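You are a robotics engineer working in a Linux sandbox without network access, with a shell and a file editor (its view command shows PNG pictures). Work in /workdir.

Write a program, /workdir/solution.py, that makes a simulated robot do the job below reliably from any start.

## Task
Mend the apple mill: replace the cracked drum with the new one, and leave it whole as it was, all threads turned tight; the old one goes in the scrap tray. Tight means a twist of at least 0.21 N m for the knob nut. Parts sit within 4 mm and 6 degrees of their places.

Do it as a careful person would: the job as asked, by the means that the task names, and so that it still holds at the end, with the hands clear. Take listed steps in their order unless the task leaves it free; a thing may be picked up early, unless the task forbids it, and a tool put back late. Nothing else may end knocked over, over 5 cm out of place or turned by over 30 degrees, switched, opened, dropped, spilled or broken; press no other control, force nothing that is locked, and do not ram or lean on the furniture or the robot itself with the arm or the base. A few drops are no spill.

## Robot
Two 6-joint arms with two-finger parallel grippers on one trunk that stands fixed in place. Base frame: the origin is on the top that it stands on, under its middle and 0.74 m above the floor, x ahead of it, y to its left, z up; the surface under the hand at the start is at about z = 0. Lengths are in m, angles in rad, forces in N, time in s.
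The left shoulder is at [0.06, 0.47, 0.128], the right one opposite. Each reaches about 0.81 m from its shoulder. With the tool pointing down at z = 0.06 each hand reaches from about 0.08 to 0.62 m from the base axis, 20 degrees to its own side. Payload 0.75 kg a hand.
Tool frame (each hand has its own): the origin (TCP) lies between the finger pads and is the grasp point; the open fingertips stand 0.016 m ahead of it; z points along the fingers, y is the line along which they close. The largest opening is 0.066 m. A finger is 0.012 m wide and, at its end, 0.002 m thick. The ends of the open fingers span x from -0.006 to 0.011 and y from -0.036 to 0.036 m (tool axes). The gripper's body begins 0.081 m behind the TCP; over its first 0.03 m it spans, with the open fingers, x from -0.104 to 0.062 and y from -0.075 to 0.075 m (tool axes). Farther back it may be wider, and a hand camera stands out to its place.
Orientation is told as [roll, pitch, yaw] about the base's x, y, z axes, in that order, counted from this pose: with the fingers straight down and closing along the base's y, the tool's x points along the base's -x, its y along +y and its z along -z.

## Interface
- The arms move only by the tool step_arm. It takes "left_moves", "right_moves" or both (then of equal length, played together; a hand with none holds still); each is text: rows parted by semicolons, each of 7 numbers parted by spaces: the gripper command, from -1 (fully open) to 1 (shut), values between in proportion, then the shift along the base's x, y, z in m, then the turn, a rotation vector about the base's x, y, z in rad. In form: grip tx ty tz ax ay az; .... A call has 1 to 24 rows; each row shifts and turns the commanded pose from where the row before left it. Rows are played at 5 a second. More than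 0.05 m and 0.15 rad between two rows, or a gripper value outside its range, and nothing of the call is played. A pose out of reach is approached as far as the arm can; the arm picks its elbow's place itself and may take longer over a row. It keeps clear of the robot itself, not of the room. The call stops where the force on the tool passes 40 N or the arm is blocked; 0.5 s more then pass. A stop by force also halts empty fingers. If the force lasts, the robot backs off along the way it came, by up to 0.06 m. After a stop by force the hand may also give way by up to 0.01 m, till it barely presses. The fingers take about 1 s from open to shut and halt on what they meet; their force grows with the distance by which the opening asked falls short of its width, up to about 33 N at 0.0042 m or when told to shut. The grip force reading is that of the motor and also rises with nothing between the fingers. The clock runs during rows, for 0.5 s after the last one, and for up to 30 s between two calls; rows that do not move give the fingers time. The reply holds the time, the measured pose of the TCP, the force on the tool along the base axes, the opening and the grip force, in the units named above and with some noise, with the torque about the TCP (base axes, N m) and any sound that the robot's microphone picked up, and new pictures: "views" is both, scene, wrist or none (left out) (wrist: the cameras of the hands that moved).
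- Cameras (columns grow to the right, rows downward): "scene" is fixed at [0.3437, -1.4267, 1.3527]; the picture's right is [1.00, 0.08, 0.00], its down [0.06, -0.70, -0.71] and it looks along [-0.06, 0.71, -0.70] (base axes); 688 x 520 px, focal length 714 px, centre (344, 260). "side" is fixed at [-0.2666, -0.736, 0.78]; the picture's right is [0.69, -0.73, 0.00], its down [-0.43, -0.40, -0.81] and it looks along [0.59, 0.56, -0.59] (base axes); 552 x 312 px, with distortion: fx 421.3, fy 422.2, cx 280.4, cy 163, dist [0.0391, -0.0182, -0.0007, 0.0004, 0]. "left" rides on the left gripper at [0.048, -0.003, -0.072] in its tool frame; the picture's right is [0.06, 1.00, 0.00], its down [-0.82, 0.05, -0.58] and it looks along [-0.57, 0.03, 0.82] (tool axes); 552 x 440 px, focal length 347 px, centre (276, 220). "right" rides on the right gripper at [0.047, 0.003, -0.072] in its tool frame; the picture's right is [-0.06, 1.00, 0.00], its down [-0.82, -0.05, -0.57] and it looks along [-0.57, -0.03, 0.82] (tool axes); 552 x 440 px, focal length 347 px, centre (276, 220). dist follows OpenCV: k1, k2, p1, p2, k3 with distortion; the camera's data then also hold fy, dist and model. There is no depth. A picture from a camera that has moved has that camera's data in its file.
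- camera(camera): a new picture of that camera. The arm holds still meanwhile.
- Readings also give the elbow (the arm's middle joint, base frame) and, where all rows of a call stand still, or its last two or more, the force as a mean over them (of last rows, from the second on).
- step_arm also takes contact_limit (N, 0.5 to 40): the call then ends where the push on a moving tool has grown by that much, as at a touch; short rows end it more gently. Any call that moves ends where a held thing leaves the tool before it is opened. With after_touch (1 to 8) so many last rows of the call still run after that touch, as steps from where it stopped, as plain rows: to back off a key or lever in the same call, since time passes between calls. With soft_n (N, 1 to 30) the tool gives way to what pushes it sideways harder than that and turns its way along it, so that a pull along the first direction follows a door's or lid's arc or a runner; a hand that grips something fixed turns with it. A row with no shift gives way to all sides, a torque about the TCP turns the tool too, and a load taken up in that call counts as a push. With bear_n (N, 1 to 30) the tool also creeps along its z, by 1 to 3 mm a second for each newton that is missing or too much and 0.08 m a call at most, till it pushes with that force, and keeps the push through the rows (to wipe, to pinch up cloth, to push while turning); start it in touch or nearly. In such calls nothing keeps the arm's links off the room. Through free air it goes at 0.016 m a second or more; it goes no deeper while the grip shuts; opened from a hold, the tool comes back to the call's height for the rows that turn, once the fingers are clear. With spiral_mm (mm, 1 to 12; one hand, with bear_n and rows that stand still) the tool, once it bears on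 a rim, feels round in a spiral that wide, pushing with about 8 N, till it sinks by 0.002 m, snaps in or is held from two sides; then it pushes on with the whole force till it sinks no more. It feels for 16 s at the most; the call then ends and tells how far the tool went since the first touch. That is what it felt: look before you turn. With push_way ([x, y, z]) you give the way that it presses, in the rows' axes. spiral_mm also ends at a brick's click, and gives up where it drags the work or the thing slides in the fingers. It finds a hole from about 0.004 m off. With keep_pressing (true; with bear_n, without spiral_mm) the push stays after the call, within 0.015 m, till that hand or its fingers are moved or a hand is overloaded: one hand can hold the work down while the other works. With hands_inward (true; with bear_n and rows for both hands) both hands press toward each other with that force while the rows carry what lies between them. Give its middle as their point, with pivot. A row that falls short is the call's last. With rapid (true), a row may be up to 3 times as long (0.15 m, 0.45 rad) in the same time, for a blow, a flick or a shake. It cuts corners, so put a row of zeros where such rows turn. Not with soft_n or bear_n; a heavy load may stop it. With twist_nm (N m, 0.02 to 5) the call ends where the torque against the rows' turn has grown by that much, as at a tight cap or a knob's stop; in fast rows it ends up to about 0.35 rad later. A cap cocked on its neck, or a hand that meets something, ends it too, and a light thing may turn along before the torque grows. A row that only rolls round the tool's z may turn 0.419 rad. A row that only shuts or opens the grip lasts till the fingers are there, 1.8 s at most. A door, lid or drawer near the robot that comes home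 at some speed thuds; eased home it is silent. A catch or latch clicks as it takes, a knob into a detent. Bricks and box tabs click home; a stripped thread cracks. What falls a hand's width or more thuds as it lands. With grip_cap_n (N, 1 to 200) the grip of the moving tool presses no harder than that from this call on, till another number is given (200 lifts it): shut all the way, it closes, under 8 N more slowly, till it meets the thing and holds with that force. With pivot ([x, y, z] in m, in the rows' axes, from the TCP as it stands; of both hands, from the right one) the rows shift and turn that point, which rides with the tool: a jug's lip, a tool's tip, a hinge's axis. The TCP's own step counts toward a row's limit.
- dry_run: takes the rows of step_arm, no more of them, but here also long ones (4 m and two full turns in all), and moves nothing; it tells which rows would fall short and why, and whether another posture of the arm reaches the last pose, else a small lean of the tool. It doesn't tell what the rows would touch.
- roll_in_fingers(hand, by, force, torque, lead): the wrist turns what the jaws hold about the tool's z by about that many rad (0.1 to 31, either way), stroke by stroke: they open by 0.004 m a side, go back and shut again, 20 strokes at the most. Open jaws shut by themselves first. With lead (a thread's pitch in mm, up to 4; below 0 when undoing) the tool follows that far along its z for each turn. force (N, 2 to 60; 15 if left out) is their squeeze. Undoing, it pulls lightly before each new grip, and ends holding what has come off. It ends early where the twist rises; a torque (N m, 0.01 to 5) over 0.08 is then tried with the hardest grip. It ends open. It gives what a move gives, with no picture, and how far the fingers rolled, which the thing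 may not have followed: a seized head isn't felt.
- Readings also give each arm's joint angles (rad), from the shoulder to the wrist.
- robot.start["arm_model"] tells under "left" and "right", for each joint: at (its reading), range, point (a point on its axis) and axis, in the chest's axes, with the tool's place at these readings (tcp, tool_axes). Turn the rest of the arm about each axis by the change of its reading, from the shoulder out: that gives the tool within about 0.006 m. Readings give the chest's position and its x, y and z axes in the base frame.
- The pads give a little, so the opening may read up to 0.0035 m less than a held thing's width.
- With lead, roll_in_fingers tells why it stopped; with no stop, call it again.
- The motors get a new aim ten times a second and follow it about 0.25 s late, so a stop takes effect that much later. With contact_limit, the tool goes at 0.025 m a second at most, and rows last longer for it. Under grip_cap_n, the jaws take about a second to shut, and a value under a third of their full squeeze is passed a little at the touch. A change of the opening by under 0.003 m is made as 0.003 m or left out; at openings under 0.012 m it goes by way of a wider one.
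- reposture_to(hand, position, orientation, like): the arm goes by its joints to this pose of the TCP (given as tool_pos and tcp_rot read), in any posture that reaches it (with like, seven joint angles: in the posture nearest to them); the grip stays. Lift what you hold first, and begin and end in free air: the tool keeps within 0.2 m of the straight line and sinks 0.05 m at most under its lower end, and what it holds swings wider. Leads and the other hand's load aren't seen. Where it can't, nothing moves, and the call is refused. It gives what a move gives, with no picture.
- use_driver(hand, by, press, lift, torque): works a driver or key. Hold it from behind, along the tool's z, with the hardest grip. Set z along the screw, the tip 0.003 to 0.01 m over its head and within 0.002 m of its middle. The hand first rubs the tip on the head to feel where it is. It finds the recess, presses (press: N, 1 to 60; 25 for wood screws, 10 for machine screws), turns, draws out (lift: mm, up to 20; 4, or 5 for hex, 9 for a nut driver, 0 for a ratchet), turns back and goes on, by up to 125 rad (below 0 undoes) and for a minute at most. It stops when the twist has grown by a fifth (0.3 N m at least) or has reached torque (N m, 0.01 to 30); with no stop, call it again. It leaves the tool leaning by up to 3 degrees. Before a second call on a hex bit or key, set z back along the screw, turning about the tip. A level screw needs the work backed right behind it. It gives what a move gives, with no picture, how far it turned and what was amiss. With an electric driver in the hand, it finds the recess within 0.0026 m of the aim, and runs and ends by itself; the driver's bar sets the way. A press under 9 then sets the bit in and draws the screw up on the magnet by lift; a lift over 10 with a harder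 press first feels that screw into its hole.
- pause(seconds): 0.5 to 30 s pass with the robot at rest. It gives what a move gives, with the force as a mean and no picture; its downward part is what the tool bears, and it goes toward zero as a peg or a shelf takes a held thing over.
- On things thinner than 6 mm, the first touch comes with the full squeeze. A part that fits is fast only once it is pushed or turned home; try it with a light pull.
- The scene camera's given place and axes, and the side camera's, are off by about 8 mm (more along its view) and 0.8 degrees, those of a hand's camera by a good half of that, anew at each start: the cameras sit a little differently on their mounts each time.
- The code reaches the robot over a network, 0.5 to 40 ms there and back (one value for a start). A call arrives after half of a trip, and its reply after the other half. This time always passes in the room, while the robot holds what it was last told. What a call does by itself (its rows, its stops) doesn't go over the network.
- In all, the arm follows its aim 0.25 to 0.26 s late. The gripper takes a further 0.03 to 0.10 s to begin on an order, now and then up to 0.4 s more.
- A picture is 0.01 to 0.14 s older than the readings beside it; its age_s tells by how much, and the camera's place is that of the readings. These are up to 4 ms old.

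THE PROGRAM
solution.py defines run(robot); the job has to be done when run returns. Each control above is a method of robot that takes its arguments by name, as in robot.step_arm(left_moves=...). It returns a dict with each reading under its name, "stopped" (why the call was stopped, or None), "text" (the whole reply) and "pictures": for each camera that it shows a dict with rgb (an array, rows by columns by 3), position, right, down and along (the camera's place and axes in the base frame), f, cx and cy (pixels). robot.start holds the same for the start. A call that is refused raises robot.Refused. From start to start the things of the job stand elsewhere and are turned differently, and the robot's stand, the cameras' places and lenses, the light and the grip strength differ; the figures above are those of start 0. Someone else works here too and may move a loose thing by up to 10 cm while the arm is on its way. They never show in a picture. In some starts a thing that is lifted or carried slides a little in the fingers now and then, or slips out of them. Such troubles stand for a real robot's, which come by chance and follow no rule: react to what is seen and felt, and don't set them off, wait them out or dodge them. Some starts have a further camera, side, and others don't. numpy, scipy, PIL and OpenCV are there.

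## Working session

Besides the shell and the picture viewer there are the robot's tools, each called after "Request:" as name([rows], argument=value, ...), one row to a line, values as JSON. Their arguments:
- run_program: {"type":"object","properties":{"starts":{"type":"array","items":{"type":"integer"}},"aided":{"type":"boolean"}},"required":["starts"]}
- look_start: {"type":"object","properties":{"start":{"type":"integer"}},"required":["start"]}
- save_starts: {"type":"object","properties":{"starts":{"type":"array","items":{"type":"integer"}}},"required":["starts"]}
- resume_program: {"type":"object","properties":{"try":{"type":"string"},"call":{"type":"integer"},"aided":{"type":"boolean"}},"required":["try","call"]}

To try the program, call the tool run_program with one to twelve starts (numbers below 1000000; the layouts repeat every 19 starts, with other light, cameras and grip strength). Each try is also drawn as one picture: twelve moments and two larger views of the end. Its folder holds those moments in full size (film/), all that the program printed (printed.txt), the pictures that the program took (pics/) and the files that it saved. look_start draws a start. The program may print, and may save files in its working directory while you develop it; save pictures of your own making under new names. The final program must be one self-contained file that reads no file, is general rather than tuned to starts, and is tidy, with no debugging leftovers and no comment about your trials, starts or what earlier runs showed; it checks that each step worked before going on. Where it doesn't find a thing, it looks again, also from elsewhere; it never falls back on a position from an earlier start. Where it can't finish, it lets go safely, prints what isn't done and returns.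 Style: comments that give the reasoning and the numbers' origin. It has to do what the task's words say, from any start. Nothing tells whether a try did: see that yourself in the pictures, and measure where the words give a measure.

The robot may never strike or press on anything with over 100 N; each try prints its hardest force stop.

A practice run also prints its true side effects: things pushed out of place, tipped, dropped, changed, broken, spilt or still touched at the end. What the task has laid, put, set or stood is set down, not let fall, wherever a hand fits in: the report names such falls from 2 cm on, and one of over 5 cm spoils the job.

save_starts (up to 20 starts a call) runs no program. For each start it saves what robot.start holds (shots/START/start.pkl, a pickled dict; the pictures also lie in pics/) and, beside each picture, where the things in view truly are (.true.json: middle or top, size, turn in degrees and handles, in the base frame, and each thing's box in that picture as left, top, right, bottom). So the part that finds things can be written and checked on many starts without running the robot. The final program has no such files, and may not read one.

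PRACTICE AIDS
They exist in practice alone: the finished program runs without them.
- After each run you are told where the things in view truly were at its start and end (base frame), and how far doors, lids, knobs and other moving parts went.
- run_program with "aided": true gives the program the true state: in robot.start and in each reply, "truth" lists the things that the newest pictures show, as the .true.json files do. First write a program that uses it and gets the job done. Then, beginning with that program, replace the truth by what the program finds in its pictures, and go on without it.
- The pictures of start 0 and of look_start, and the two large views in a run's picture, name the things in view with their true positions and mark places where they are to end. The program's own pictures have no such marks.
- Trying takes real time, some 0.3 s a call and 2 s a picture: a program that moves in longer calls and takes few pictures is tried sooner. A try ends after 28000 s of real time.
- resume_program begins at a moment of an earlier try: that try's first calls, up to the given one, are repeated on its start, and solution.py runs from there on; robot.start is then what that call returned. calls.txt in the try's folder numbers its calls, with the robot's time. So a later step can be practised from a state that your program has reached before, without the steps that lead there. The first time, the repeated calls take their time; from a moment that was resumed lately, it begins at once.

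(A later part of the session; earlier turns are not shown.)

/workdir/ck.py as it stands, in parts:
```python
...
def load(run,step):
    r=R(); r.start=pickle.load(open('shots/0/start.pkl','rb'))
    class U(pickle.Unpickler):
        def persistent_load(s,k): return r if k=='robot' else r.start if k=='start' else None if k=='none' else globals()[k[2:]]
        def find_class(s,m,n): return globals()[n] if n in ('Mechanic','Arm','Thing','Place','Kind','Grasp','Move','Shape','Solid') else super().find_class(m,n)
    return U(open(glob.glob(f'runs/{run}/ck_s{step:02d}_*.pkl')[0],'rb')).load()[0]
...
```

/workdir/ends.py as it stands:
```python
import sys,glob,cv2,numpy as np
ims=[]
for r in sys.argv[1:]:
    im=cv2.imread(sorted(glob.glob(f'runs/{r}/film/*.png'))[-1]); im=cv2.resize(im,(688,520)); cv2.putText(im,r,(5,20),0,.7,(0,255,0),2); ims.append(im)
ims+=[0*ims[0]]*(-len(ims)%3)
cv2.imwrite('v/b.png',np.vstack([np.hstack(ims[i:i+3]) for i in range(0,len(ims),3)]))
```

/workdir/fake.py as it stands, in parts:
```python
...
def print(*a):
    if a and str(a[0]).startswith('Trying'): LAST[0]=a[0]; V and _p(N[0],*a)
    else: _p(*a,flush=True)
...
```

Request:
run_program(starts=[96,97,98,99,100,101,102,103,104,105])

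```text
start 96: the program ran to its end; ended at 1734 s after 919 calls; force stops 0; side effects: none; picture: runs/067_start96/film.png
truly, at the start (base frame, m): new drum middle [0.04, 0.18, 0.03], turned -148.0 degrees; spacer ring middle [0.205, -0.133, 0.089], turned 90.0 degrees; handwheel middle [0.205, -0.164, 0.09], turned 90.0 degrees; bearing cap middle [0.205, -0.002, 0.104], turned -90.0 degrees; bearing cap middle [0.205, -0.118, 0.104], turned -90.0 degrees; wooden hopper middle [0.205, -0.06, 0.146], turned -90.0 degrees; knob nut middle [0.241, -0.002, 0.166], turned -90.0 degrees; knob nut middle [0.169, -0.118, 0.166], turned -90.0 degrees; cracked drum middle [0.205, -0.077, 0.09], turned -90.0 degrees; scrap tray inside top [0.38, 0.2, 0.004], turned -90.0 degrees; scrap tray middle [0.38, 0.2, 0.013], turned -90.0 degrees; drum stand middle [0.104, 0.21, 0.018], turned -56.0 degrees; slotted block middle [0.18, -0.322, 0.009], turned -90.0 degrees; leaflet middle [0.5, -0.39, 0.133], turned -87.0 degrees
truly, at the end (base frame, m): new drum middle [0.205, -0.075, 0.09], turned -90.0 degrees; spacer ring middle [0.205, -0.131, 0.089], turned -180.0 degrees; handwheel middle [0.206, -0.163, 0.089], turned 0.0 degrees; bearing cap middle [0.205, -0.001, 0.104], turned -90.0 degrees; bearing cap middle [0.205, -0.117, 0.104], turned -90.0 degrees; wooden hopper middle [0.205, -0.06, 0.146], turned -90.0 degrees; knob nut middle [0.241, -0.002, 0.166], turned -74.0 degrees; knob nut middle [0.169, -0.118, 0.166], turned -70.0 degrees; cracked drum middle [0.382, 0.2, 0.027], turned -90.0 degrees; scrap tray inside top [0.38, 0.2, 0.004], turned -90.0 degrees; leaflet middle [0.5, -0.39, 0.133], turned -87.0 degrees; slotted block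 middle [0.18, -0.322, 0.009], turned -90.0 degrees; scrap tray middle [0.38, 0.2, 0.013], turned -90.0 degrees
Trying again: the spacer ring has slipped out of the fingers.
The mill is mended, and the cracked drum lies in the scrap tray.

start 97: the program ran to its end; ended at 1545 s after 810 calls; force stops 0; side effects: none; picture: runs/067_start97/film.png
truly, at the start (base frame, m): new drum middle [0.068, 0.224, 0.024], turned 24.0 degrees; spacer ring middle [0.255, -0.133, 0.089], turned 90.0 degrees; handwheel middle [0.255, -0.164, 0.09], turned 90.0 degrees; bearing cap middle [0.255, -0.002, 0.104], turned -90.0 degrees; bearing cap middle [0.255, -0.118, 0.104], turned -90.0 degrees; wooden hopper middle [0.255, -0.06, 0.146], turned -90.0 degrees; knob nut middle [0.291, -0.002, 0.166], turned -90.0 degrees; knob nut middle [0.219, -0.118, 0.166], turned -90.0 degrees; cracked drum middle [0.255, -0.077, 0.09], turned -90.0 degrees; scrap tray inside top [0.43, 0.2, 0.004], turned -90.0 degrees; drum stand middle [0.229, 0.178, 0.018], turned -115.0 degrees; scrap tray middle [0.43, 0.2, 0.013], turned -90.0 degrees; slotted block middle [0.23, -0.322, 0.009], turned -90.0 degrees
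truly, at the end (base frame, m): new drum middle [0.255, -0.077, 0.09], turned -90.0 degrees; handwheel middle [0.256, -0.164, 0.089], turned -180.0 degrees; bearing cap middle [0.256, -0.001, 0.104], turned -90.0 degrees; bearing cap middle [0.255, -0.118, 0.104], turned -90.0 degrees; wooden hopper middle [0.255, -0.06, 0.146], turned -90.0 degrees; knob nut middle [0.291, -0.002, 0.166], turned -35.0 degrees; knob nut middle [0.219, -0.118, 0.166], turned 57.0 degrees; cracked drum middle [0.432, 0.199, 0.027], turned -90.0 degrees; scrap tray inside top [0.43, 0.2, 0.004], turned -90.0 degrees; slotted block middle [0.23, -0.322, 0.009], turned -90.0 degrees; leaflet middle [0.589, -0.407, 0.133], turned -90.0 degrees
The mill is mended, and the cracked drum lies in the scrap tray.

start 98: the program ran to its end; ended at 1601 s after 829 calls; force stops 0; side effects: none; picture: runs/067_start98/film.png
truly, at the start (base frame, m): new drum middle [0.093, 0.165, 0.024], turned 67.0 degrees; spacer ring middle [0.255, -0.032, 0.089], turned 90.0 degrees; handwheel middle [0.255, -0.064, 0.09], turned 90.0 degrees; bearing cap middle [0.255, 0.098, 0.104], turned -90.0 degrees; bearing cap middle [0.255, -0.018, 0.104], turned -90.0 degrees; wooden hopper middle [0.255, 0.04, 0.146], turned -90.0 degrees; knob nut middle [0.291, 0.098, 0.166], turned -90.0 degrees; knob nut middle [0.219, -0.018, 0.166], turned -90.0 degrees; cracked drum middle [0.255, 0.023, 0.09], turned -90.0 degrees; scrap tray inside top [0.43, 0.3, 0.004], turned -90.0 degrees; drum stand middle [0.27, 0.29, 0.018], turned -90.0 degrees; scrap tray middle [0.43, 0.3, 0.013], turned -90.0 degrees; leaflet middle [0.507, -0.256, 0.133], turned -106.0 degrees; slotted block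 middle [0.23, -0.222, 0.009], turned -90.0 degrees
truly, at the end (base frame, m): new drum middle [0.255, 0.023, 0.09], turned -90.0 degrees; spacer ring middle [0.255, -0.031, 0.089], turned 0.0 degrees; handwheel middle [0.255, -0.063, 0.089], turned 180.0 degrees; bearing cap middle [0.256, 0.098, 0.104], turned -90.0 degrees; bearing cap middle [0.255, -0.018, 0.104], turned -90.0 degrees; wooden hopper middle [0.256, 0.04, 0.146], turned -90.0 degrees; knob nut middle [0.291, 0.098, 0.166], turned -67.0 degrees; knob nut middle [0.219, -0.018, 0.166], turned -72.0 degrees; cracked drum middle [0.431, 0.301, 0.027], turned -90.0 degrees; scrap tray inside top [0.43, 0.3, 0.004], turned -90.0 degrees; drum stand middle [0.27, 0.29, 0.018], turned -90.0 degrees; scrap tray middle [0.43, 0.3, 0.013], turned -90.0 degrees; leaflet middle [0.507, -0.256, 0.133], turned -106.0 degrees; slotted block middle [0.23, -0.222, 0.009], turned -90.0 degrees
The mill is mended, and the cracked drum lies in the scrap tray.

start 99: the program ran to its end; ended at 1868 s after 1008 calls; force stops 0; side effects: none; picture: runs/067_start99/film.png
truly, at the start (base frame, m): new drum middle [0.104, -0.141, 0.024], turned -105.0 degrees; spacer ring middle [0.255, -0.133, 0.089], turned 90.0 degrees; handwheel middle [0.255, -0.164, 0.09], turned 90.0 degrees; bearing cap middle [0.255, -0.002, 0.104], turned -90.0 degrees; bearing cap middle [0.255, -0.118, 0.104], turned -90.0 degrees; wooden hopper middle [0.255, -0.06, 0.146], turned -90.0 degrees; knob nut middle [0.291, -0.002, 0.166], turned -90.0 degrees; knob nut middle [0.219, -0.118, 0.166], turned -90.0 degrees; cracked drum middle [0.255, -0.077, 0.09], turned -90.0 degrees; scrap tray inside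 top [0.43, 0.2, 0.004], turned -90.0 degrees; drum stand middle [0.27, 0.19, 0.018], turned -90.0 degrees; slotted block middle [0.23, -0.322, 0.009], turned -90.0 degrees; scrap tray middle [0.43, 0.2, 0.013], turned -90.0 degrees; leaflet middle [0.553, -0.437, 0.133], turned -93.0 degrees
truly, at the end (base frame, m): new drum middle [0.255, -0.075, 0.09], turned -90.0 degrees; handwheel middle [0.255, -0.162, 0.089], turned 180.0 degrees; bearing cap middle [0.255, -0.001, 0.104], turned -90.0 degrees; bearing cap middle [0.255, -0.117, 0.104], turned -90.0 degrees; wooden hopper middle [0.255, -0.06, 0.146], turned -90.0 degrees; knob nut middle [0.291, -0.002, 0.166], turned -92.0 degrees; knob nut middle [0.219, -0.118, 0.166], turned 19.0 degrees; cracked drum middle [0.43, 0.202, 0.027], turned -90.0 degrees; scrap tray inside top [0.43, 0.2, 0.004], turned -90.0 degrees; leaflet middle [0.553, -0.437, 0.133], turned -93.0 degrees; slotted block middle [0.23, -0.322, 0.009], turned -90.0 degrees; drum stand middle [0.27, 0.19, 0.018], turned -90.0 degrees
Trying again: the new drum is not where it was.
The mill is mended, and the cracked drum lies in the scrap tray.

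start 100: the program ran to its end; ended at 1530 s after 811 calls; force stops 0; side effects: none; picture: runs/067_start100/film.png
truly, at the start (base frame, m): new drum middle [0.039, 0.2, 0.024], turned -125.0 degrees; handwheel middle [0.255, 0.036, 0.09], turned 90.0 degrees; bearing cap middle [0.255, 0.198, 0.104], turned -90.0 degrees; bearing cap middle [0.255, 0.082, 0.104], turned -90.0 degrees; wooden hopper middle [0.255, 0.14, 0.146], turned -90.0 degrees; knob nut middle [0.291, 0.198, 0.166], turned -90.0 degrees; knob nut middle [0.219, 0.082, 0.166], turned -90.0 degrees; cracked drum middle [0.255, 0.123, 0.09], turned -90.0 degrees; scrap tray inside top [0.43, 0.4, 0.004], turned -90.0 degrees; drum stand middle [0.27, 0.39, 0.018], turned -90.0 degrees; scrap tray middle [0.43, 0.4, 0.013], turned -90.0 degrees; leaflet middle [0.519, -0.225, 0.133], turned -90.0 degrees
truly, at the end (base frame, m): new drum middle [0.254, 0.122, 0.09], turned -90.0 degrees; handwheel middle [0.254, 0.036, 0.089], turned 0.0 degrees; bearing cap middle [0.255, 0.198, 0.104], turned -90.0 degrees; bearing cap middle [0.255, 0.082, 0.104], turned -90.0 degrees; wooden hopper middle [0.256, 0.139, 0.146], turned -90.0 degrees; knob nut middle [0.291, 0.198, 0.166], turned -56.0 degrees; knob nut middle [0.219, 0.082, 0.166], turned -28.0 degrees; cracked drum middle [0.43, 0.4, 0.027], turned -90.0 degrees; scrap tray inside top [0.43, 0.4, 0.004], turned -90.0 degrees; drum stand middle [0.27, 0.39, 0.018], turned -90.0 degrees; scrap tray middle [0.43, 0.4, 0.013], turned -90.0 degrees; leaflet middle [0.519, -0.225, 0.133], turned -90.0 degrees
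The mill is mended, and the cracked drum lies in the scrap tray.

start 101: the program ran to its end; ended at 1675 s after 879 calls; force stops 0; side effects: none; picture: runs/067_start101/film.png
truly, at the start (base frame, m): new drum middle [0.139, 0.218, 0.028], turned 33.0 degrees; handwheel middle [0.255, -0.064, 0.09], turned 90.0 degrees; bearing cap middle [0.255, 0.098, 0.104], turned -90.0 degrees; bearing cap middle [0.255, -0.018, 0.104], turned -90.0 degrees; wooden hopper middle [0.255, 0.04, 0.146], turned -90.0 degrees; knob nut middle [0.291, 0.098, 0.166], turned -90.0 degrees; knob nut middle [0.219, -0.018, 0.166], turned -90.0 degrees; cracked drum middle [0.255, 0.023, 0.09], turned -90.0 degrees; scrap tray inside top [0.43, 0.3, 0.004], turned -90.0 degrees; leaflet middle [0.5, -0.366, 0.133], turned -96.0 degrees; drum stand middle [0.231, 0.216, 0.018], turned -81.0 degrees; scrap tray middle [0.43, 0.3, 0.013], turned -90.0 degrees; slotted block middle [0.23, -0.222, 0.009], turned -90.0 degrees
truly, at the end (base frame, m): new drum middle [0.255, 0.023, 0.09], turned -90.0 degrees; handwheel middle [0.255, -0.063, 0.089], turned 0.0 degrees; bearing cap middle [0.255, 0.097, 0.104], turned -90.0 degrees; bearing cap middle [0.255, -0.017, 0.104], turned -90.0 degrees; wooden hopper middle [0.255, 0.04, 0.146], turned -90.0 degrees; knob nut middle [0.291, 0.098, 0.166], turned 26.0 degrees; knob nut middle [0.219, -0.018, 0.166], turned -69.0 degrees; cracked drum middle [0.431, 0.3, 0.027], turned -90.0 degrees; scrap tray inside top [0.43, 0.3, 0.004], turned -90.0 degrees; leaflet middle [0.5, -0.366, 0.133], turned -96.0 degrees; scrap tray middle [0.43, 0.3, 0.013], turned -90.0 degrees; slotted block middle [0.23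, -0.222, 0.009], turned -90.0 degrees; drum stand middle [0.231, 0.217, 0.018], turned -81.0 degrees
The mill is mended, and the cracked drum lies in the scrap tray.

start 102: the program ran to its end; ended at 1636 s after 859 calls; force stops 0; side effects: none; picture: runs/067_start102/film.png
truly, at the start (base frame, m): new drum middle [0.02, 0.255, 0.026], turned 146.0 degrees; spacer ring middle [0.155, -0.082, 0.089], turned 90.0 degrees; handwheel middle [0.155, -0.114, 0.09], turned 90.0 degrees; bearing cap middle [0.155, 0.048, 0.104], turned -90.0 degrees; bearing cap middle [0.155, -0.068, 0.104], turned -90.0 degrees; wooden hopper middle [0.155, -0.01, 0.146], turned -90.0 degrees; knob nut middle [0.191, 0.048, 0.166], turned -90.0 degrees; knob nut middle [0.119, -0.068, 0.166], turned -90.0 degrees; cracked drum middle [0.155, -0.027, 0.09], turned -90.0 degrees; scrap tray inside top [0.33, 0.25, 0.004], turned -90.0 degrees; scrap tray middle [0.33, 0.25, 0.013], turned -90.0 degrees; drum stand middle [0.137, 0.259, 0.018], turned -88.0 degrees; leaflet middle [0.464, -0.21, 0.133], turned -104.0 degrees; slotted block middle [0.13, -0.272, 0.009], turned -90.0 degrees
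truly, at the end (base frame, m): new drum middle [0.155, -0.026, 0.09], turned -90.0 degrees; spacer ring middle [0.156, -0.081, 0.089], turned -180.0 degrees; handwheel middle [0.156, -0.112, 0.089], turned 0.0 degrees; bearing cap middle [0.156, 0.048, 0.104], turned -90.0 degrees; bearing cap middle [0.155, -0.067, 0.104], turned -90.0 degrees; wooden hopper middle [0.154, -0.01, 0.146], turned -90.0 degrees; knob nut middle [0.191, 0.048, 0.166], turned 50.0 degrees; knob nut middle [0.119, -0.068, 0.166], turned 57.0 degrees; cracked drum middle [0.331, 0.249, 0.027], turned -90.0 degrees; scrap tray inside top [0.33, 0.25, 0.004], turned -90.0 degrees; scrap tray middle [0.33, 0.25, 0.013], turned -90.0 degrees; leaflet middle [0.464, -0.21, 0.133], turned -104.0 degrees; slotted block middle [0.13, -0.272, 0.009], turned -90.0 degrees; drum stand middle [0.137, 0.259, 0.018], turned -88.0 degrees
The mill is mended, and the cracked drum lies in the scrap tray.

start 103: the program ran to its end; ended at 1685 s after 906 calls; force stops 0; side effects: none; picture: runs/067_start103/film.png
truly, at the start (base frame, m): new drum middle [0.064, 0.144, 0.024], turned -124.0 degrees; handwheel middle [0.255, -0.164, 0.09], turned 90.0 degrees; bearing cap middle [0.255, -0.002, 0.104], turned -90.0 degrees; bearing cap middle [0.255, -0.118, 0.104], turned -90.0 degrees; wooden hopper middle [0.255, -0.06, 0.146], turned -90.0 degrees; knob nut middle [0.291, -0.002, 0.166], turned -90.0 degrees; knob nut middle [0.219, -0.118, 0.166], turned -90.0 degrees; cracked drum middle [0.255, -0.077, 0.09], turned -90.0 degrees; scrap tray inside top [0.43, 0.2, 0.004], turned -90.0 degrees; leaflet middle [0.495, -0.257, 0.133], turned -95.0 degrees; drum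 stand middle [0.27, 0.19, 0.018], turned -90.0 degrees; slotted block middle [0.23, -0.322, 0.009], turned -90.0 degrees; scrap tray middle [0.43, 0.2, 0.013], turned -90.0 degrees
truly, at the end (base frame, m): new drum middle [0.255, -0.075, 0.09], turned -90.0 degrees; handwheel middle [0.255, -0.163, 0.09], turned 180.0 degrees; bearing cap middle [0.256, -0.002, 0.104], turned -90.0 degrees; bearing cap middle [0.255, -0.118, 0.104], turned -90.0 degrees; wooden hopper middle [0.254, -0.06, 0.146], turned -90.0 degrees; knob nut middle [0.291, -0.002, 0.166], turned -46.0 degrees; knob nut middle [0.219, -0.118, 0.166], turned 15.0 degrees; cracked drum middle [0.431, 0.2, 0.027], turned -90.0 degrees; scrap tray inside top [0.43, 0.2, 0.004], turned -90.0 degrees; slotted block middle [0.23, -0.322, 0.009], turned -90.0 degrees; leaflet middle [0.495, -0.257, 0.133], turned -95.0 degrees
The mill is mended, and the cracked drum lies in the scrap tray.

start 104: the program ran to its end; ended at 1626 s after 882 calls; force stops 0; side effects: none; picture: runs/067_start104/film.png
truly, at the start (base frame, m): new drum middle [0.25, 0.072, 0.024], turned 146.0 degrees; spacer ring middle [0.255, -0.133, 0.089], turned 90.0 degrees; handwheel middle [0.255, -0.164, 0.09], turned 90.0 degrees; bearing cap middle [0.255, -0.002, 0.104], turned -90.0 degrees; bearing cap middle [0.255, -0.118, 0.104], turned -90.0 degrees; wooden hopper middle [0.255, -0.06, 0.146], turned -90.0 degrees; knob nut middle [0.291, -0.002, 0.166], turned -90.0 degrees; knob nut middle [0.219, -0.118, 0.166], turned -90.0 degrees; cracked drum middle [0.255, -0.077, 0.09], turned -90.0 degrees; scrap tray inside top [0.43, 0.2, 0.004], turned -90.0 degrees; drum stand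 middle [0.27, 0.19, 0.018], turned -90.0 degrees; slotted block middle [0.23, -0.322, 0.009], turned -90.0 degrees; scrap tray middle [0.43, 0.2, 0.013], turned -90.0 degrees; leaflet middle [0.547, -0.348, 0.133], turned -97.0 degrees
truly, at the end (base frame, m): new drum middle [0.255, -0.076, 0.09], turned -90.0 degrees; handwheel middle [0.254, -0.163, 0.089], turned 180.0 degrees; bearing cap middle [0.256, -0.002, 0.104], turned -90.0 degrees; bearing cap middle [0.255, -0.118, 0.104], turned -90.0 degrees; wooden hopper middle [0.254, -0.06, 0.146], turned -90.0 degrees; knob nut middle [0.291, -0.002, 0.166], turned -72.0 degrees; knob nut middle [0.219, -0.118, 0.166], turned -84.0 degrees; cracked drum middle [0.432, 0.198, 0.027], turned -90.0 degrees; scrap tray inside top [0.43, 0.2, 0.004], turned -90.0 degrees; slotted block middle [0.23, -0.322, 0.009], turned -90.0 degrees; leaflet middle [0.547, -0.348, 0.133], turned -97.0 degrees
The mill is mended, and the cracked drum lies in the scrap tray.

start 105: the program ran to its end; ended at 1586 s after 842 calls; force stops 0; side effects: none; picture: runs/067_start105/film.png
truly, at the start (base frame, m): new drum middle [0.064, 0.208, 0.024], turned 98.0 degrees; handwheel middle [0.255, 0.036, 0.09], turned 90.0 degrees; bearing cap middle [0.255, 0.198, 0.104], turned -90.0 degrees; bearing cap middle [0.255, 0.082, 0.104], turned -90.0 degrees; wooden hopper middle [0.255, 0.14, 0.146], turned -90.0 degrees; knob nut middle [0.291, 0.198, 0.166], turned -90.0 degrees; knob nut middle [0.219, 0.082, 0.166], turned -90.0 degrees; cracked drum middle [0.255, 0.123, 0.09], turned -90.0 degrees; scrap tray inside top [0.43, 0.4, 0.004], turned -90.0 degrees; drum stand middle [0.27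, 0.39, 0.018], turned -90.0 degrees; scrap tray middle [0.43, 0.4, 0.013], turned -90.0 degrees
truly, at the end (base frame, m): new drum middle [0.255, 0.123, 0.09], turned -90.0 degrees; handwheel middle [0.254, 0.036, 0.089], turned 0.0 degrees; bearing cap middle [0.254, 0.198, 0.104], turned -90.0 degrees; bearing cap middle [0.255, 0.081, 0.104], turned -90.0 degrees; wooden hopper middle [0.255, 0.139, 0.146], turned -90.0 degrees; knob nut middle [0.291, 0.198, 0.166], turned 125.0 degrees; knob nut middle [0.219, 0.082, 0.166], turned -74.0 degrees; cracked drum middle [0.431, 0.401, 0.027], turned -90.0 degrees; scrap tray inside top [0.43, 0.4, 0.004], turned -90.0 degrees; drum stand middle [0.27, 0.39, 0.018], turned -90.0 degrees; scrap tray middle [0.43, 0.4, 0.013], turned -90.0 degrees
The mill is mended, and the cracked drum lies in the scrap tray.
```

```bash
cd /workdir && cmp solution.py solution_067.py && echo same
python3 ends.py 067_start96 067_start97 067_start98 067_start99 067_start100 067_start101 && cp v/b.png v/b1.png && python3 ends.py 067_start102 067_start103 067_start104 067_start105 && cp v/b.png v/b2.png
python3 - <<'EOF'
import glob,json,numpy as np
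M={96:(205,-60),97:(255,-60),98:(255,40),99:(255,-60),100:(255,140),101:(255,40),102:(155,-10),103:(255,-60),104:(255,-60),105:(255,140)}
for s,m in M.items():
    out=[]
    for f in sorted(glob.glob(f'runs/067_start{s}/pics/*.json'),key=lambda f:int(f.split('/')[-1].split('_')[0])):
        n=int(f.split('/')[-1].split('_')[0]); c=json.load(open(f)); p=np.array(c['position'])*1000-[*m,0]
        if n>560 and -100<p[1]<-70 and abs(p[0])<100 and p[2]<290: out.append('%d:%.0f,%.0f'%(n,p[1],p[2]))
    print(s,' '.join(out))
EOF
```

```text
same
96 772:-95,211 777:-98,261
97 655:-99,220 657:-93,220 662:-93,269
98 666:-96,214 668:-91,214 674:-90,265
99 849:-94,215 851:-88,218 856:-88,272
100 651:-95,212 656:-96,267
101 697:-92,219 699:-84,220 704:-83,270
102 677:-92,217 679:-85,217 684:-84,269
103 707:-99,206 712:-99,259
104 
105 686:-96,217 688:-91,218 693:-90,272
```

View /workdir/v/b1.png

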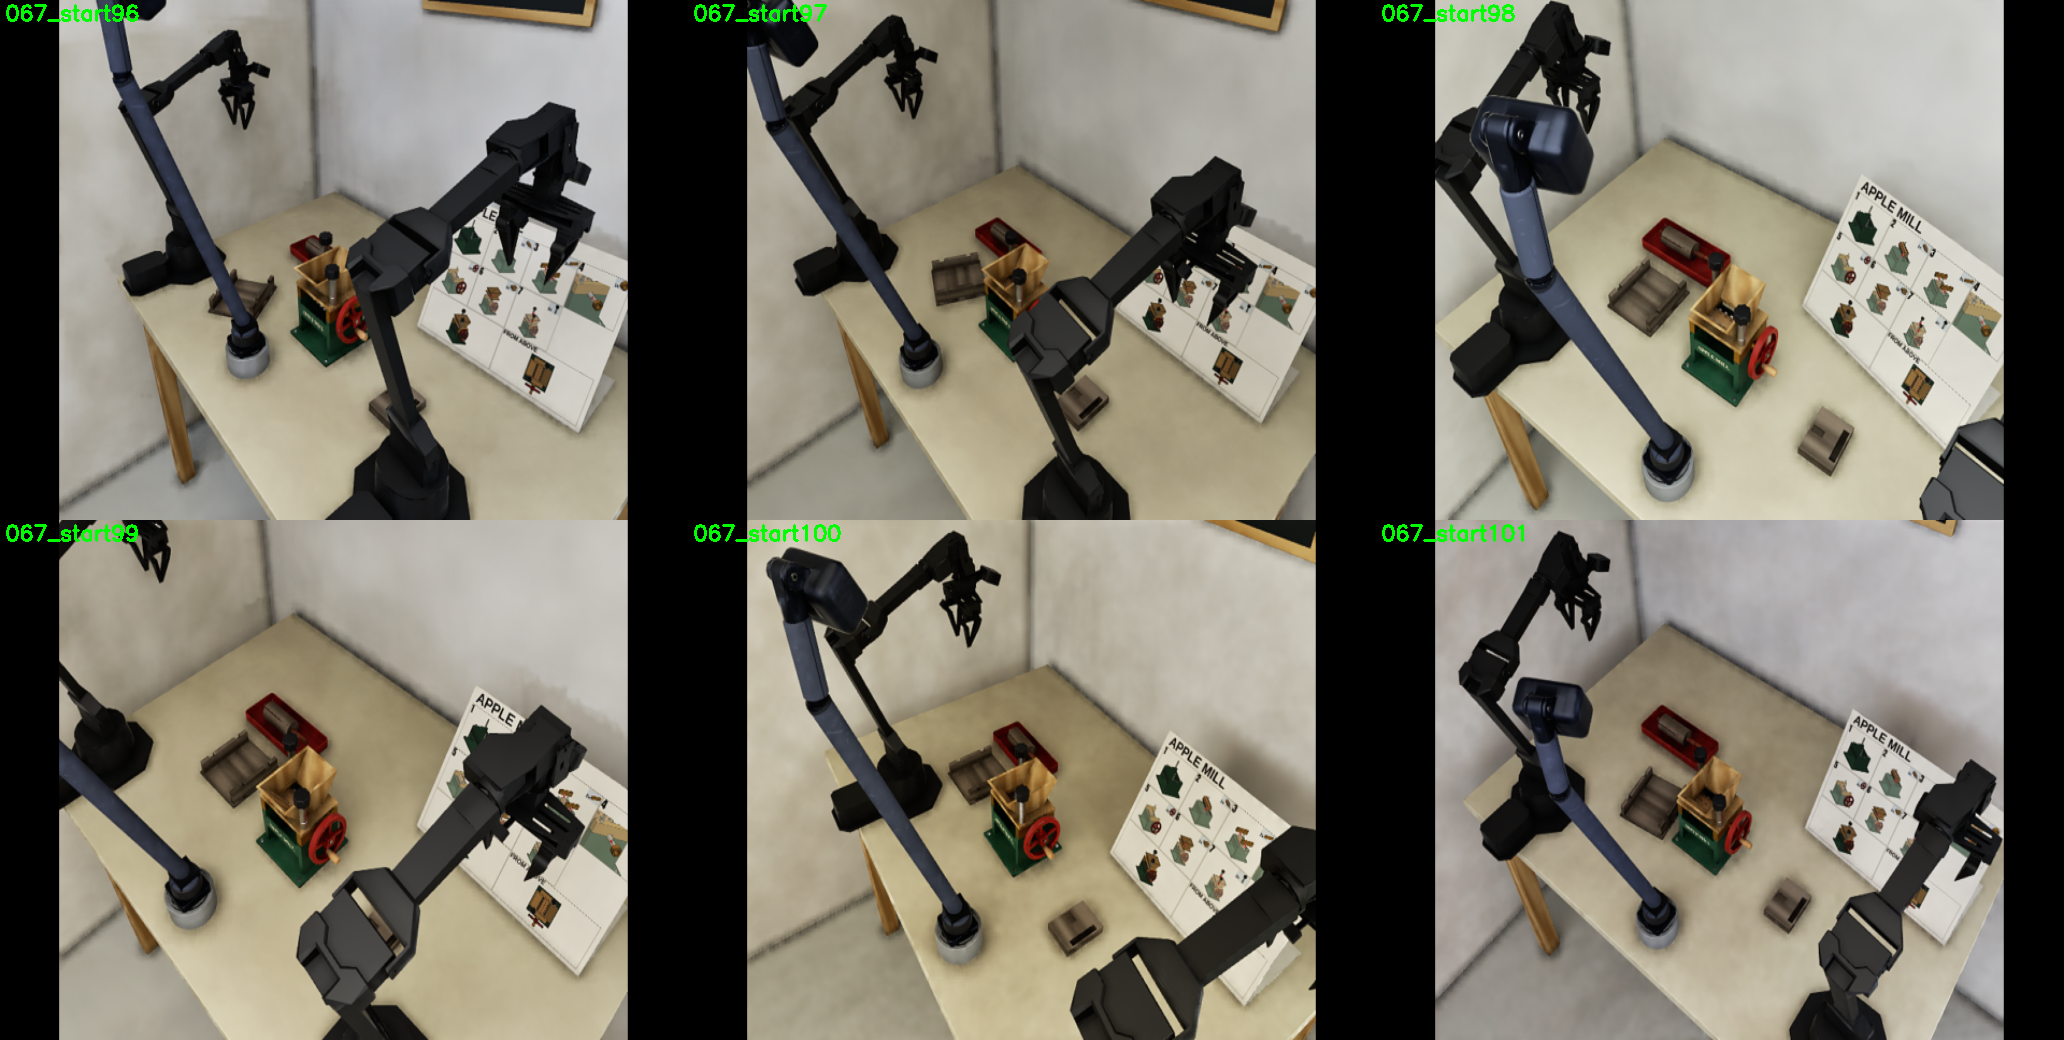

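View /workdir/v/b2.png

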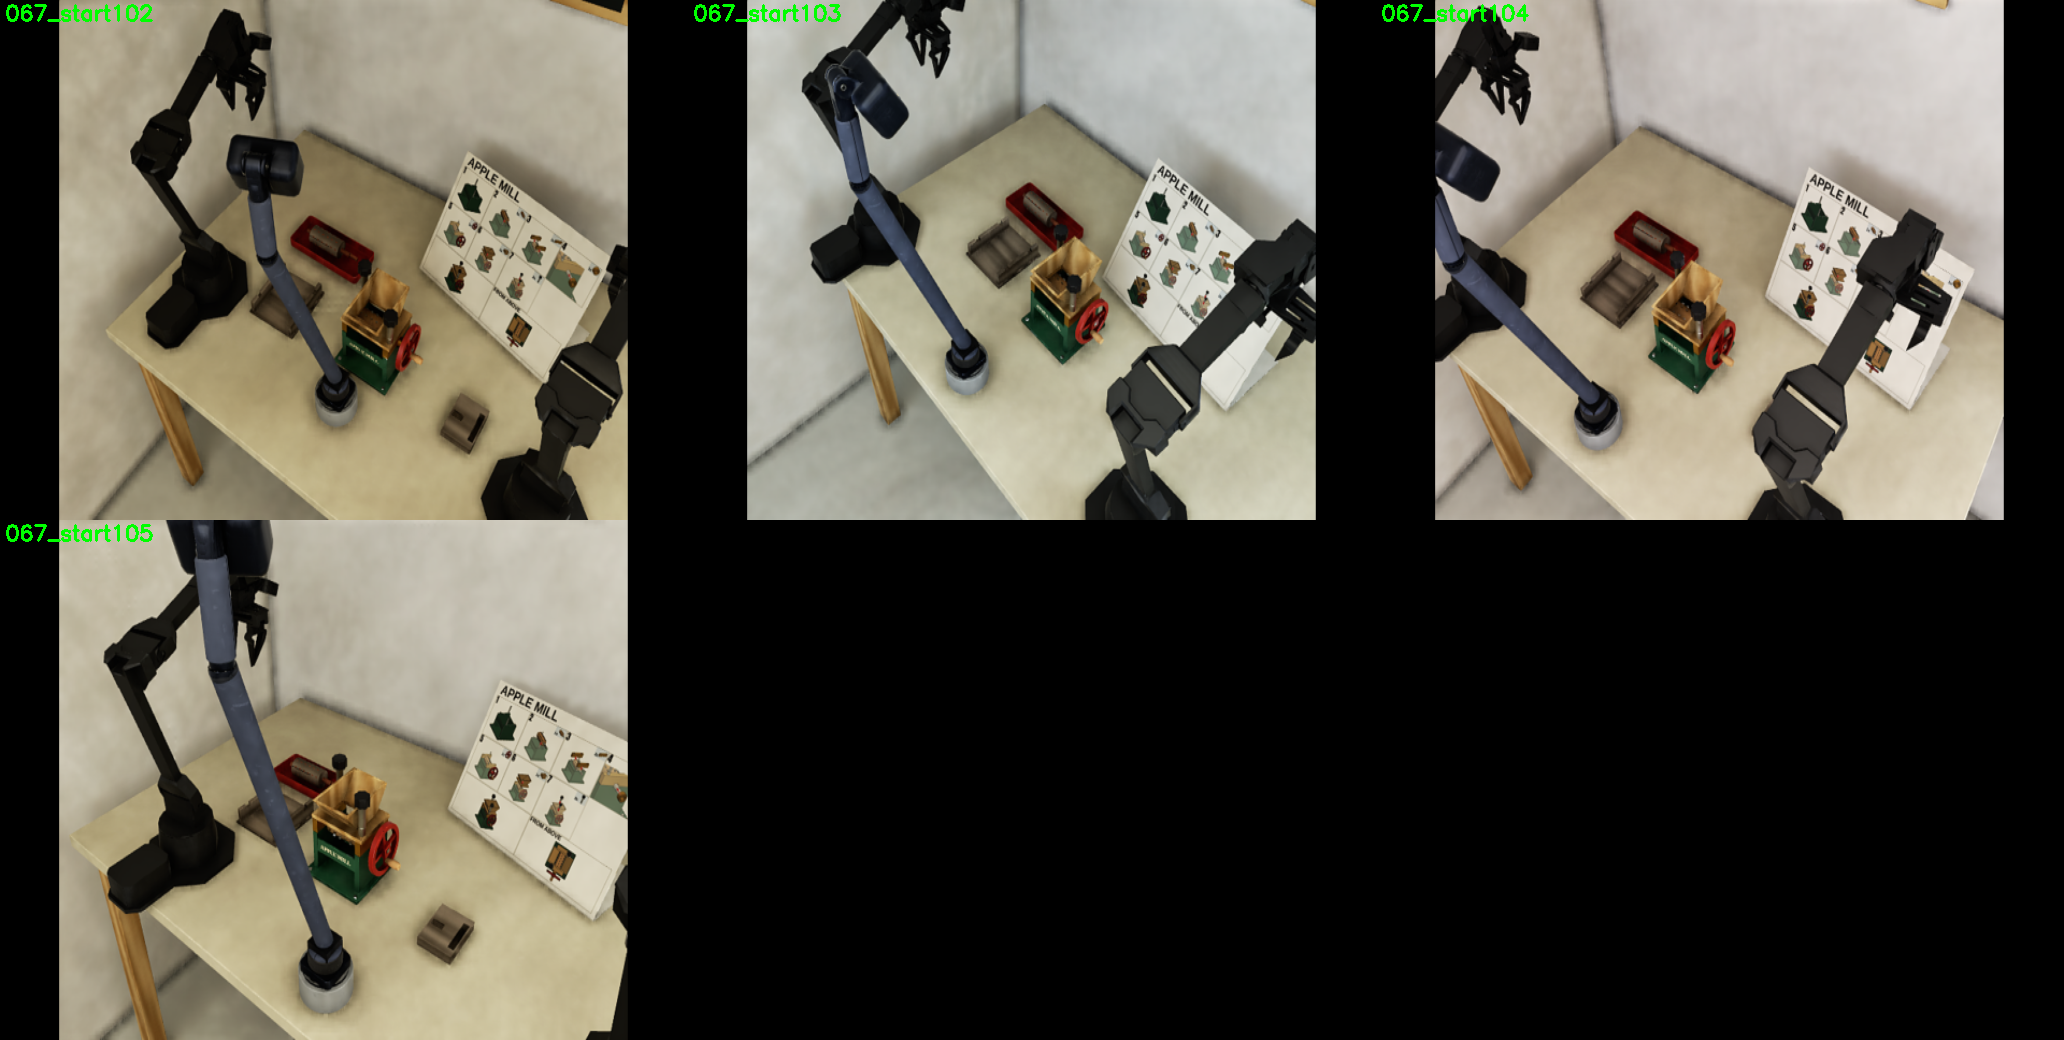

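```bash
cd /workdir && cmp solution.py solution_067.py && echo same && wc -l solution.py && ls | head -100 && cat pv.py && cat w1.py
```

```text
same
2308 solution.py
__pycache__
an.py
ba0.py
c1.py
c2.py
c3.py
ck.py
dbg.py
dev_arm.py
dev_arm2.py
dev_cal.py
dev_col.py
dev_dims.py
dev_finger.py
dev_id.py
dev_id2.py
dev_model.py
dev_sv.py
dev_top.py
dims0.pkl
dims1.pkl
dr.py
e1.py
e10.py
e11.py
e2.py
e3.py
e4.py
e5.py
e6.py
e7.py
e8.py
e9.py
ed.py
ends.py
exp1.py
exp10.py
exp11.py
exp12.py
exp13.py
exp14.py
exp15.py
exp16.py
exp17.py
exp18.py
exp19.py
exp2.py
exp20.py
exp21.py
exp22.py
exp23.py
exp24.py
exp25.py
exp26.py
exp27.py
exp3.py
exp4.py
exp5.py
exp6.py
exp7.py
exp8.py
exp9.py
exp_fine.py
exp_id.py
f0.txt
f1.txt
f2.txt
fake.py
fw.py
harness.py
lf.py
lf2.py
lf3.py
lg.sh
lib.py
m1.py
m2.py
m3.py
m4.py
m5.py
m6.py
m7.py
m8.py
m9.py
meas.py
mk.sh
mk21.py
mk24.py
mont.py
mov.py
moved.py
mv.py
n1.py
n2.py
n3.py
n4.pkl
n4.py
n5.py
n6.py
# pv.py RUN_start COLS SCALE n,n,n -> v/a.png
import sys,glob,cv2,numpy as np
ims=[]
for n in sys.argv[4].split(','):
    f=glob.glob(f'runs/{sys.argv[1]}/pics/{int(n):03d}_*.png')[0]; im=cv2.imread(f); s=float(sys.argv[3]); im=cv2.resize(im,None,fx=s,fy=s,interpolation=cv2.INTER_AREA)
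    cv2.putText(im,f.split('/')[-1],(5,15),0,0.5,(0,255,0),1); ims.append(im)
c=int(sys.argv[2]); ims+=[0*ims[0]]*(-len(ims)%c)
cv2.imwrite('v/a.png',np.vstack([np.hstack(ims[i:i+c]) for i in range(0,len(ims),c)]))
# w1.py RUN_start : pictures in which the hand's camera is near the wheel's seat, late in the run
import sys,glob,json,numpy as np
run=sys.argv[1]; my=float(sys.argv[3]); mx=float(sys.argv[2]); out=[]
for f in sorted(glob.glob(f'runs/{run}/pics/*.json'),key=lambda f:int(f.split('/')[-1].split('_')[0])):
    n=int(f.split('/')[-1].split('_')[0]); c=json.load(open(f)); p=np.array(c['position'])*1000-[mx,my,0]
    if n>450 and -145<p[1]<-70 and abs(p[0])<90 and p[2]<270: out.append('%d:%.0f,%.0f'%(n,p[1],p[2]))
print(run,' '.join(out))
```

```bash
cd /workdir && ls -d */067* 067* 2>/dev/null; for s in 96 99; do f=$(find . -path "*067_start$s/printed.txt" | head -1); echo "== $f"; cat $f; done
```

```text
runs/067_start100
runs/067_start101
runs/067_start102
runs/067_start103
runs/067_start104
runs/067_start105
runs/067_start96
runs/067_start97
runs/067_start98
runs/067_start99
== ./runs/067_start96/printed.txt
Trying again: the spacer ring has slipped out of the fingers.
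The mill is mended, and the cracked drum lies in the scrap tray.
== ./runs/067_start99/printed.txt
Trying again: the new drum is not where it was.
The mill is mended, and the cracked drum lies in the scrap tray.
```

```bash
cd /workdir && ls runs/067_start99 && ls runs/067_start99/film && wc -l runs/067_start99/calls.txt && head -5 runs/067_start99/calls.txt && ls runs/067_start99/pics/*.png | wc -l && ls runs/067_start99/pics/*scene.png runs/067_start99/pics/*side.png 2>/dev/null | xargs -n1 basename | sort -n | tr '\n' ' '; echo; ls runs/067_start96/pics/*scene.png | xargs -n1 basename | sort -n | tr '\n' ' '; grep -n -i "is not where it was\|has slipped out" solution.py
```

```text
calls.txt
film
film.png
pics
printed.txt
solution.py
00_0s.png
01_58s.png
02_119s.png
03_193s.png
04_304s.png
05_431s.png
06_662s.png
07_904s.png
08_1115s.png
09_1304s.png
10_1607s.png
11_1868s.png
1008 runs/067_start99/calls.txt
1 19.9 s reposture_to
2 20.6 s reposture_to
3 22.1 s step_arm
4 25.6 s step_arm
5 26.9 s step_arm
171
000_scene.png 000_side.png 
000_scene.png 1114:                raise Trouble(f"the {self.held.name} has slipped out of the fingers")
1586:    """A thing that is not where it was; it is marked to be searched for."""
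1589:        super().__init__(f"the {thing.name} is not where it was")
```

```bash
cd /workdir && python3 - <<'E'
import glob,cv2,numpy as np
sel={96:777,97:662,98:674,99:856,100:656,101:704,102:684,103:712,105:693}
ims=[]
for s,n in sel.items():
    f=glob.glob(f'runs/067_start{s}/pics/{n:03d}_*.png')[0]; im=cv2.imread(f)
    cv2.putText(im,f's{s} '+f.split('/')[-1],(5,18),0,0.6,(0,255,0),2); ims.append(im)
cv2.imwrite('v/rings.png',np.vstack([np.hstack(ims[i:i+3]) for i in range(0,9,3)]))
E
```

```text
(no output)
```

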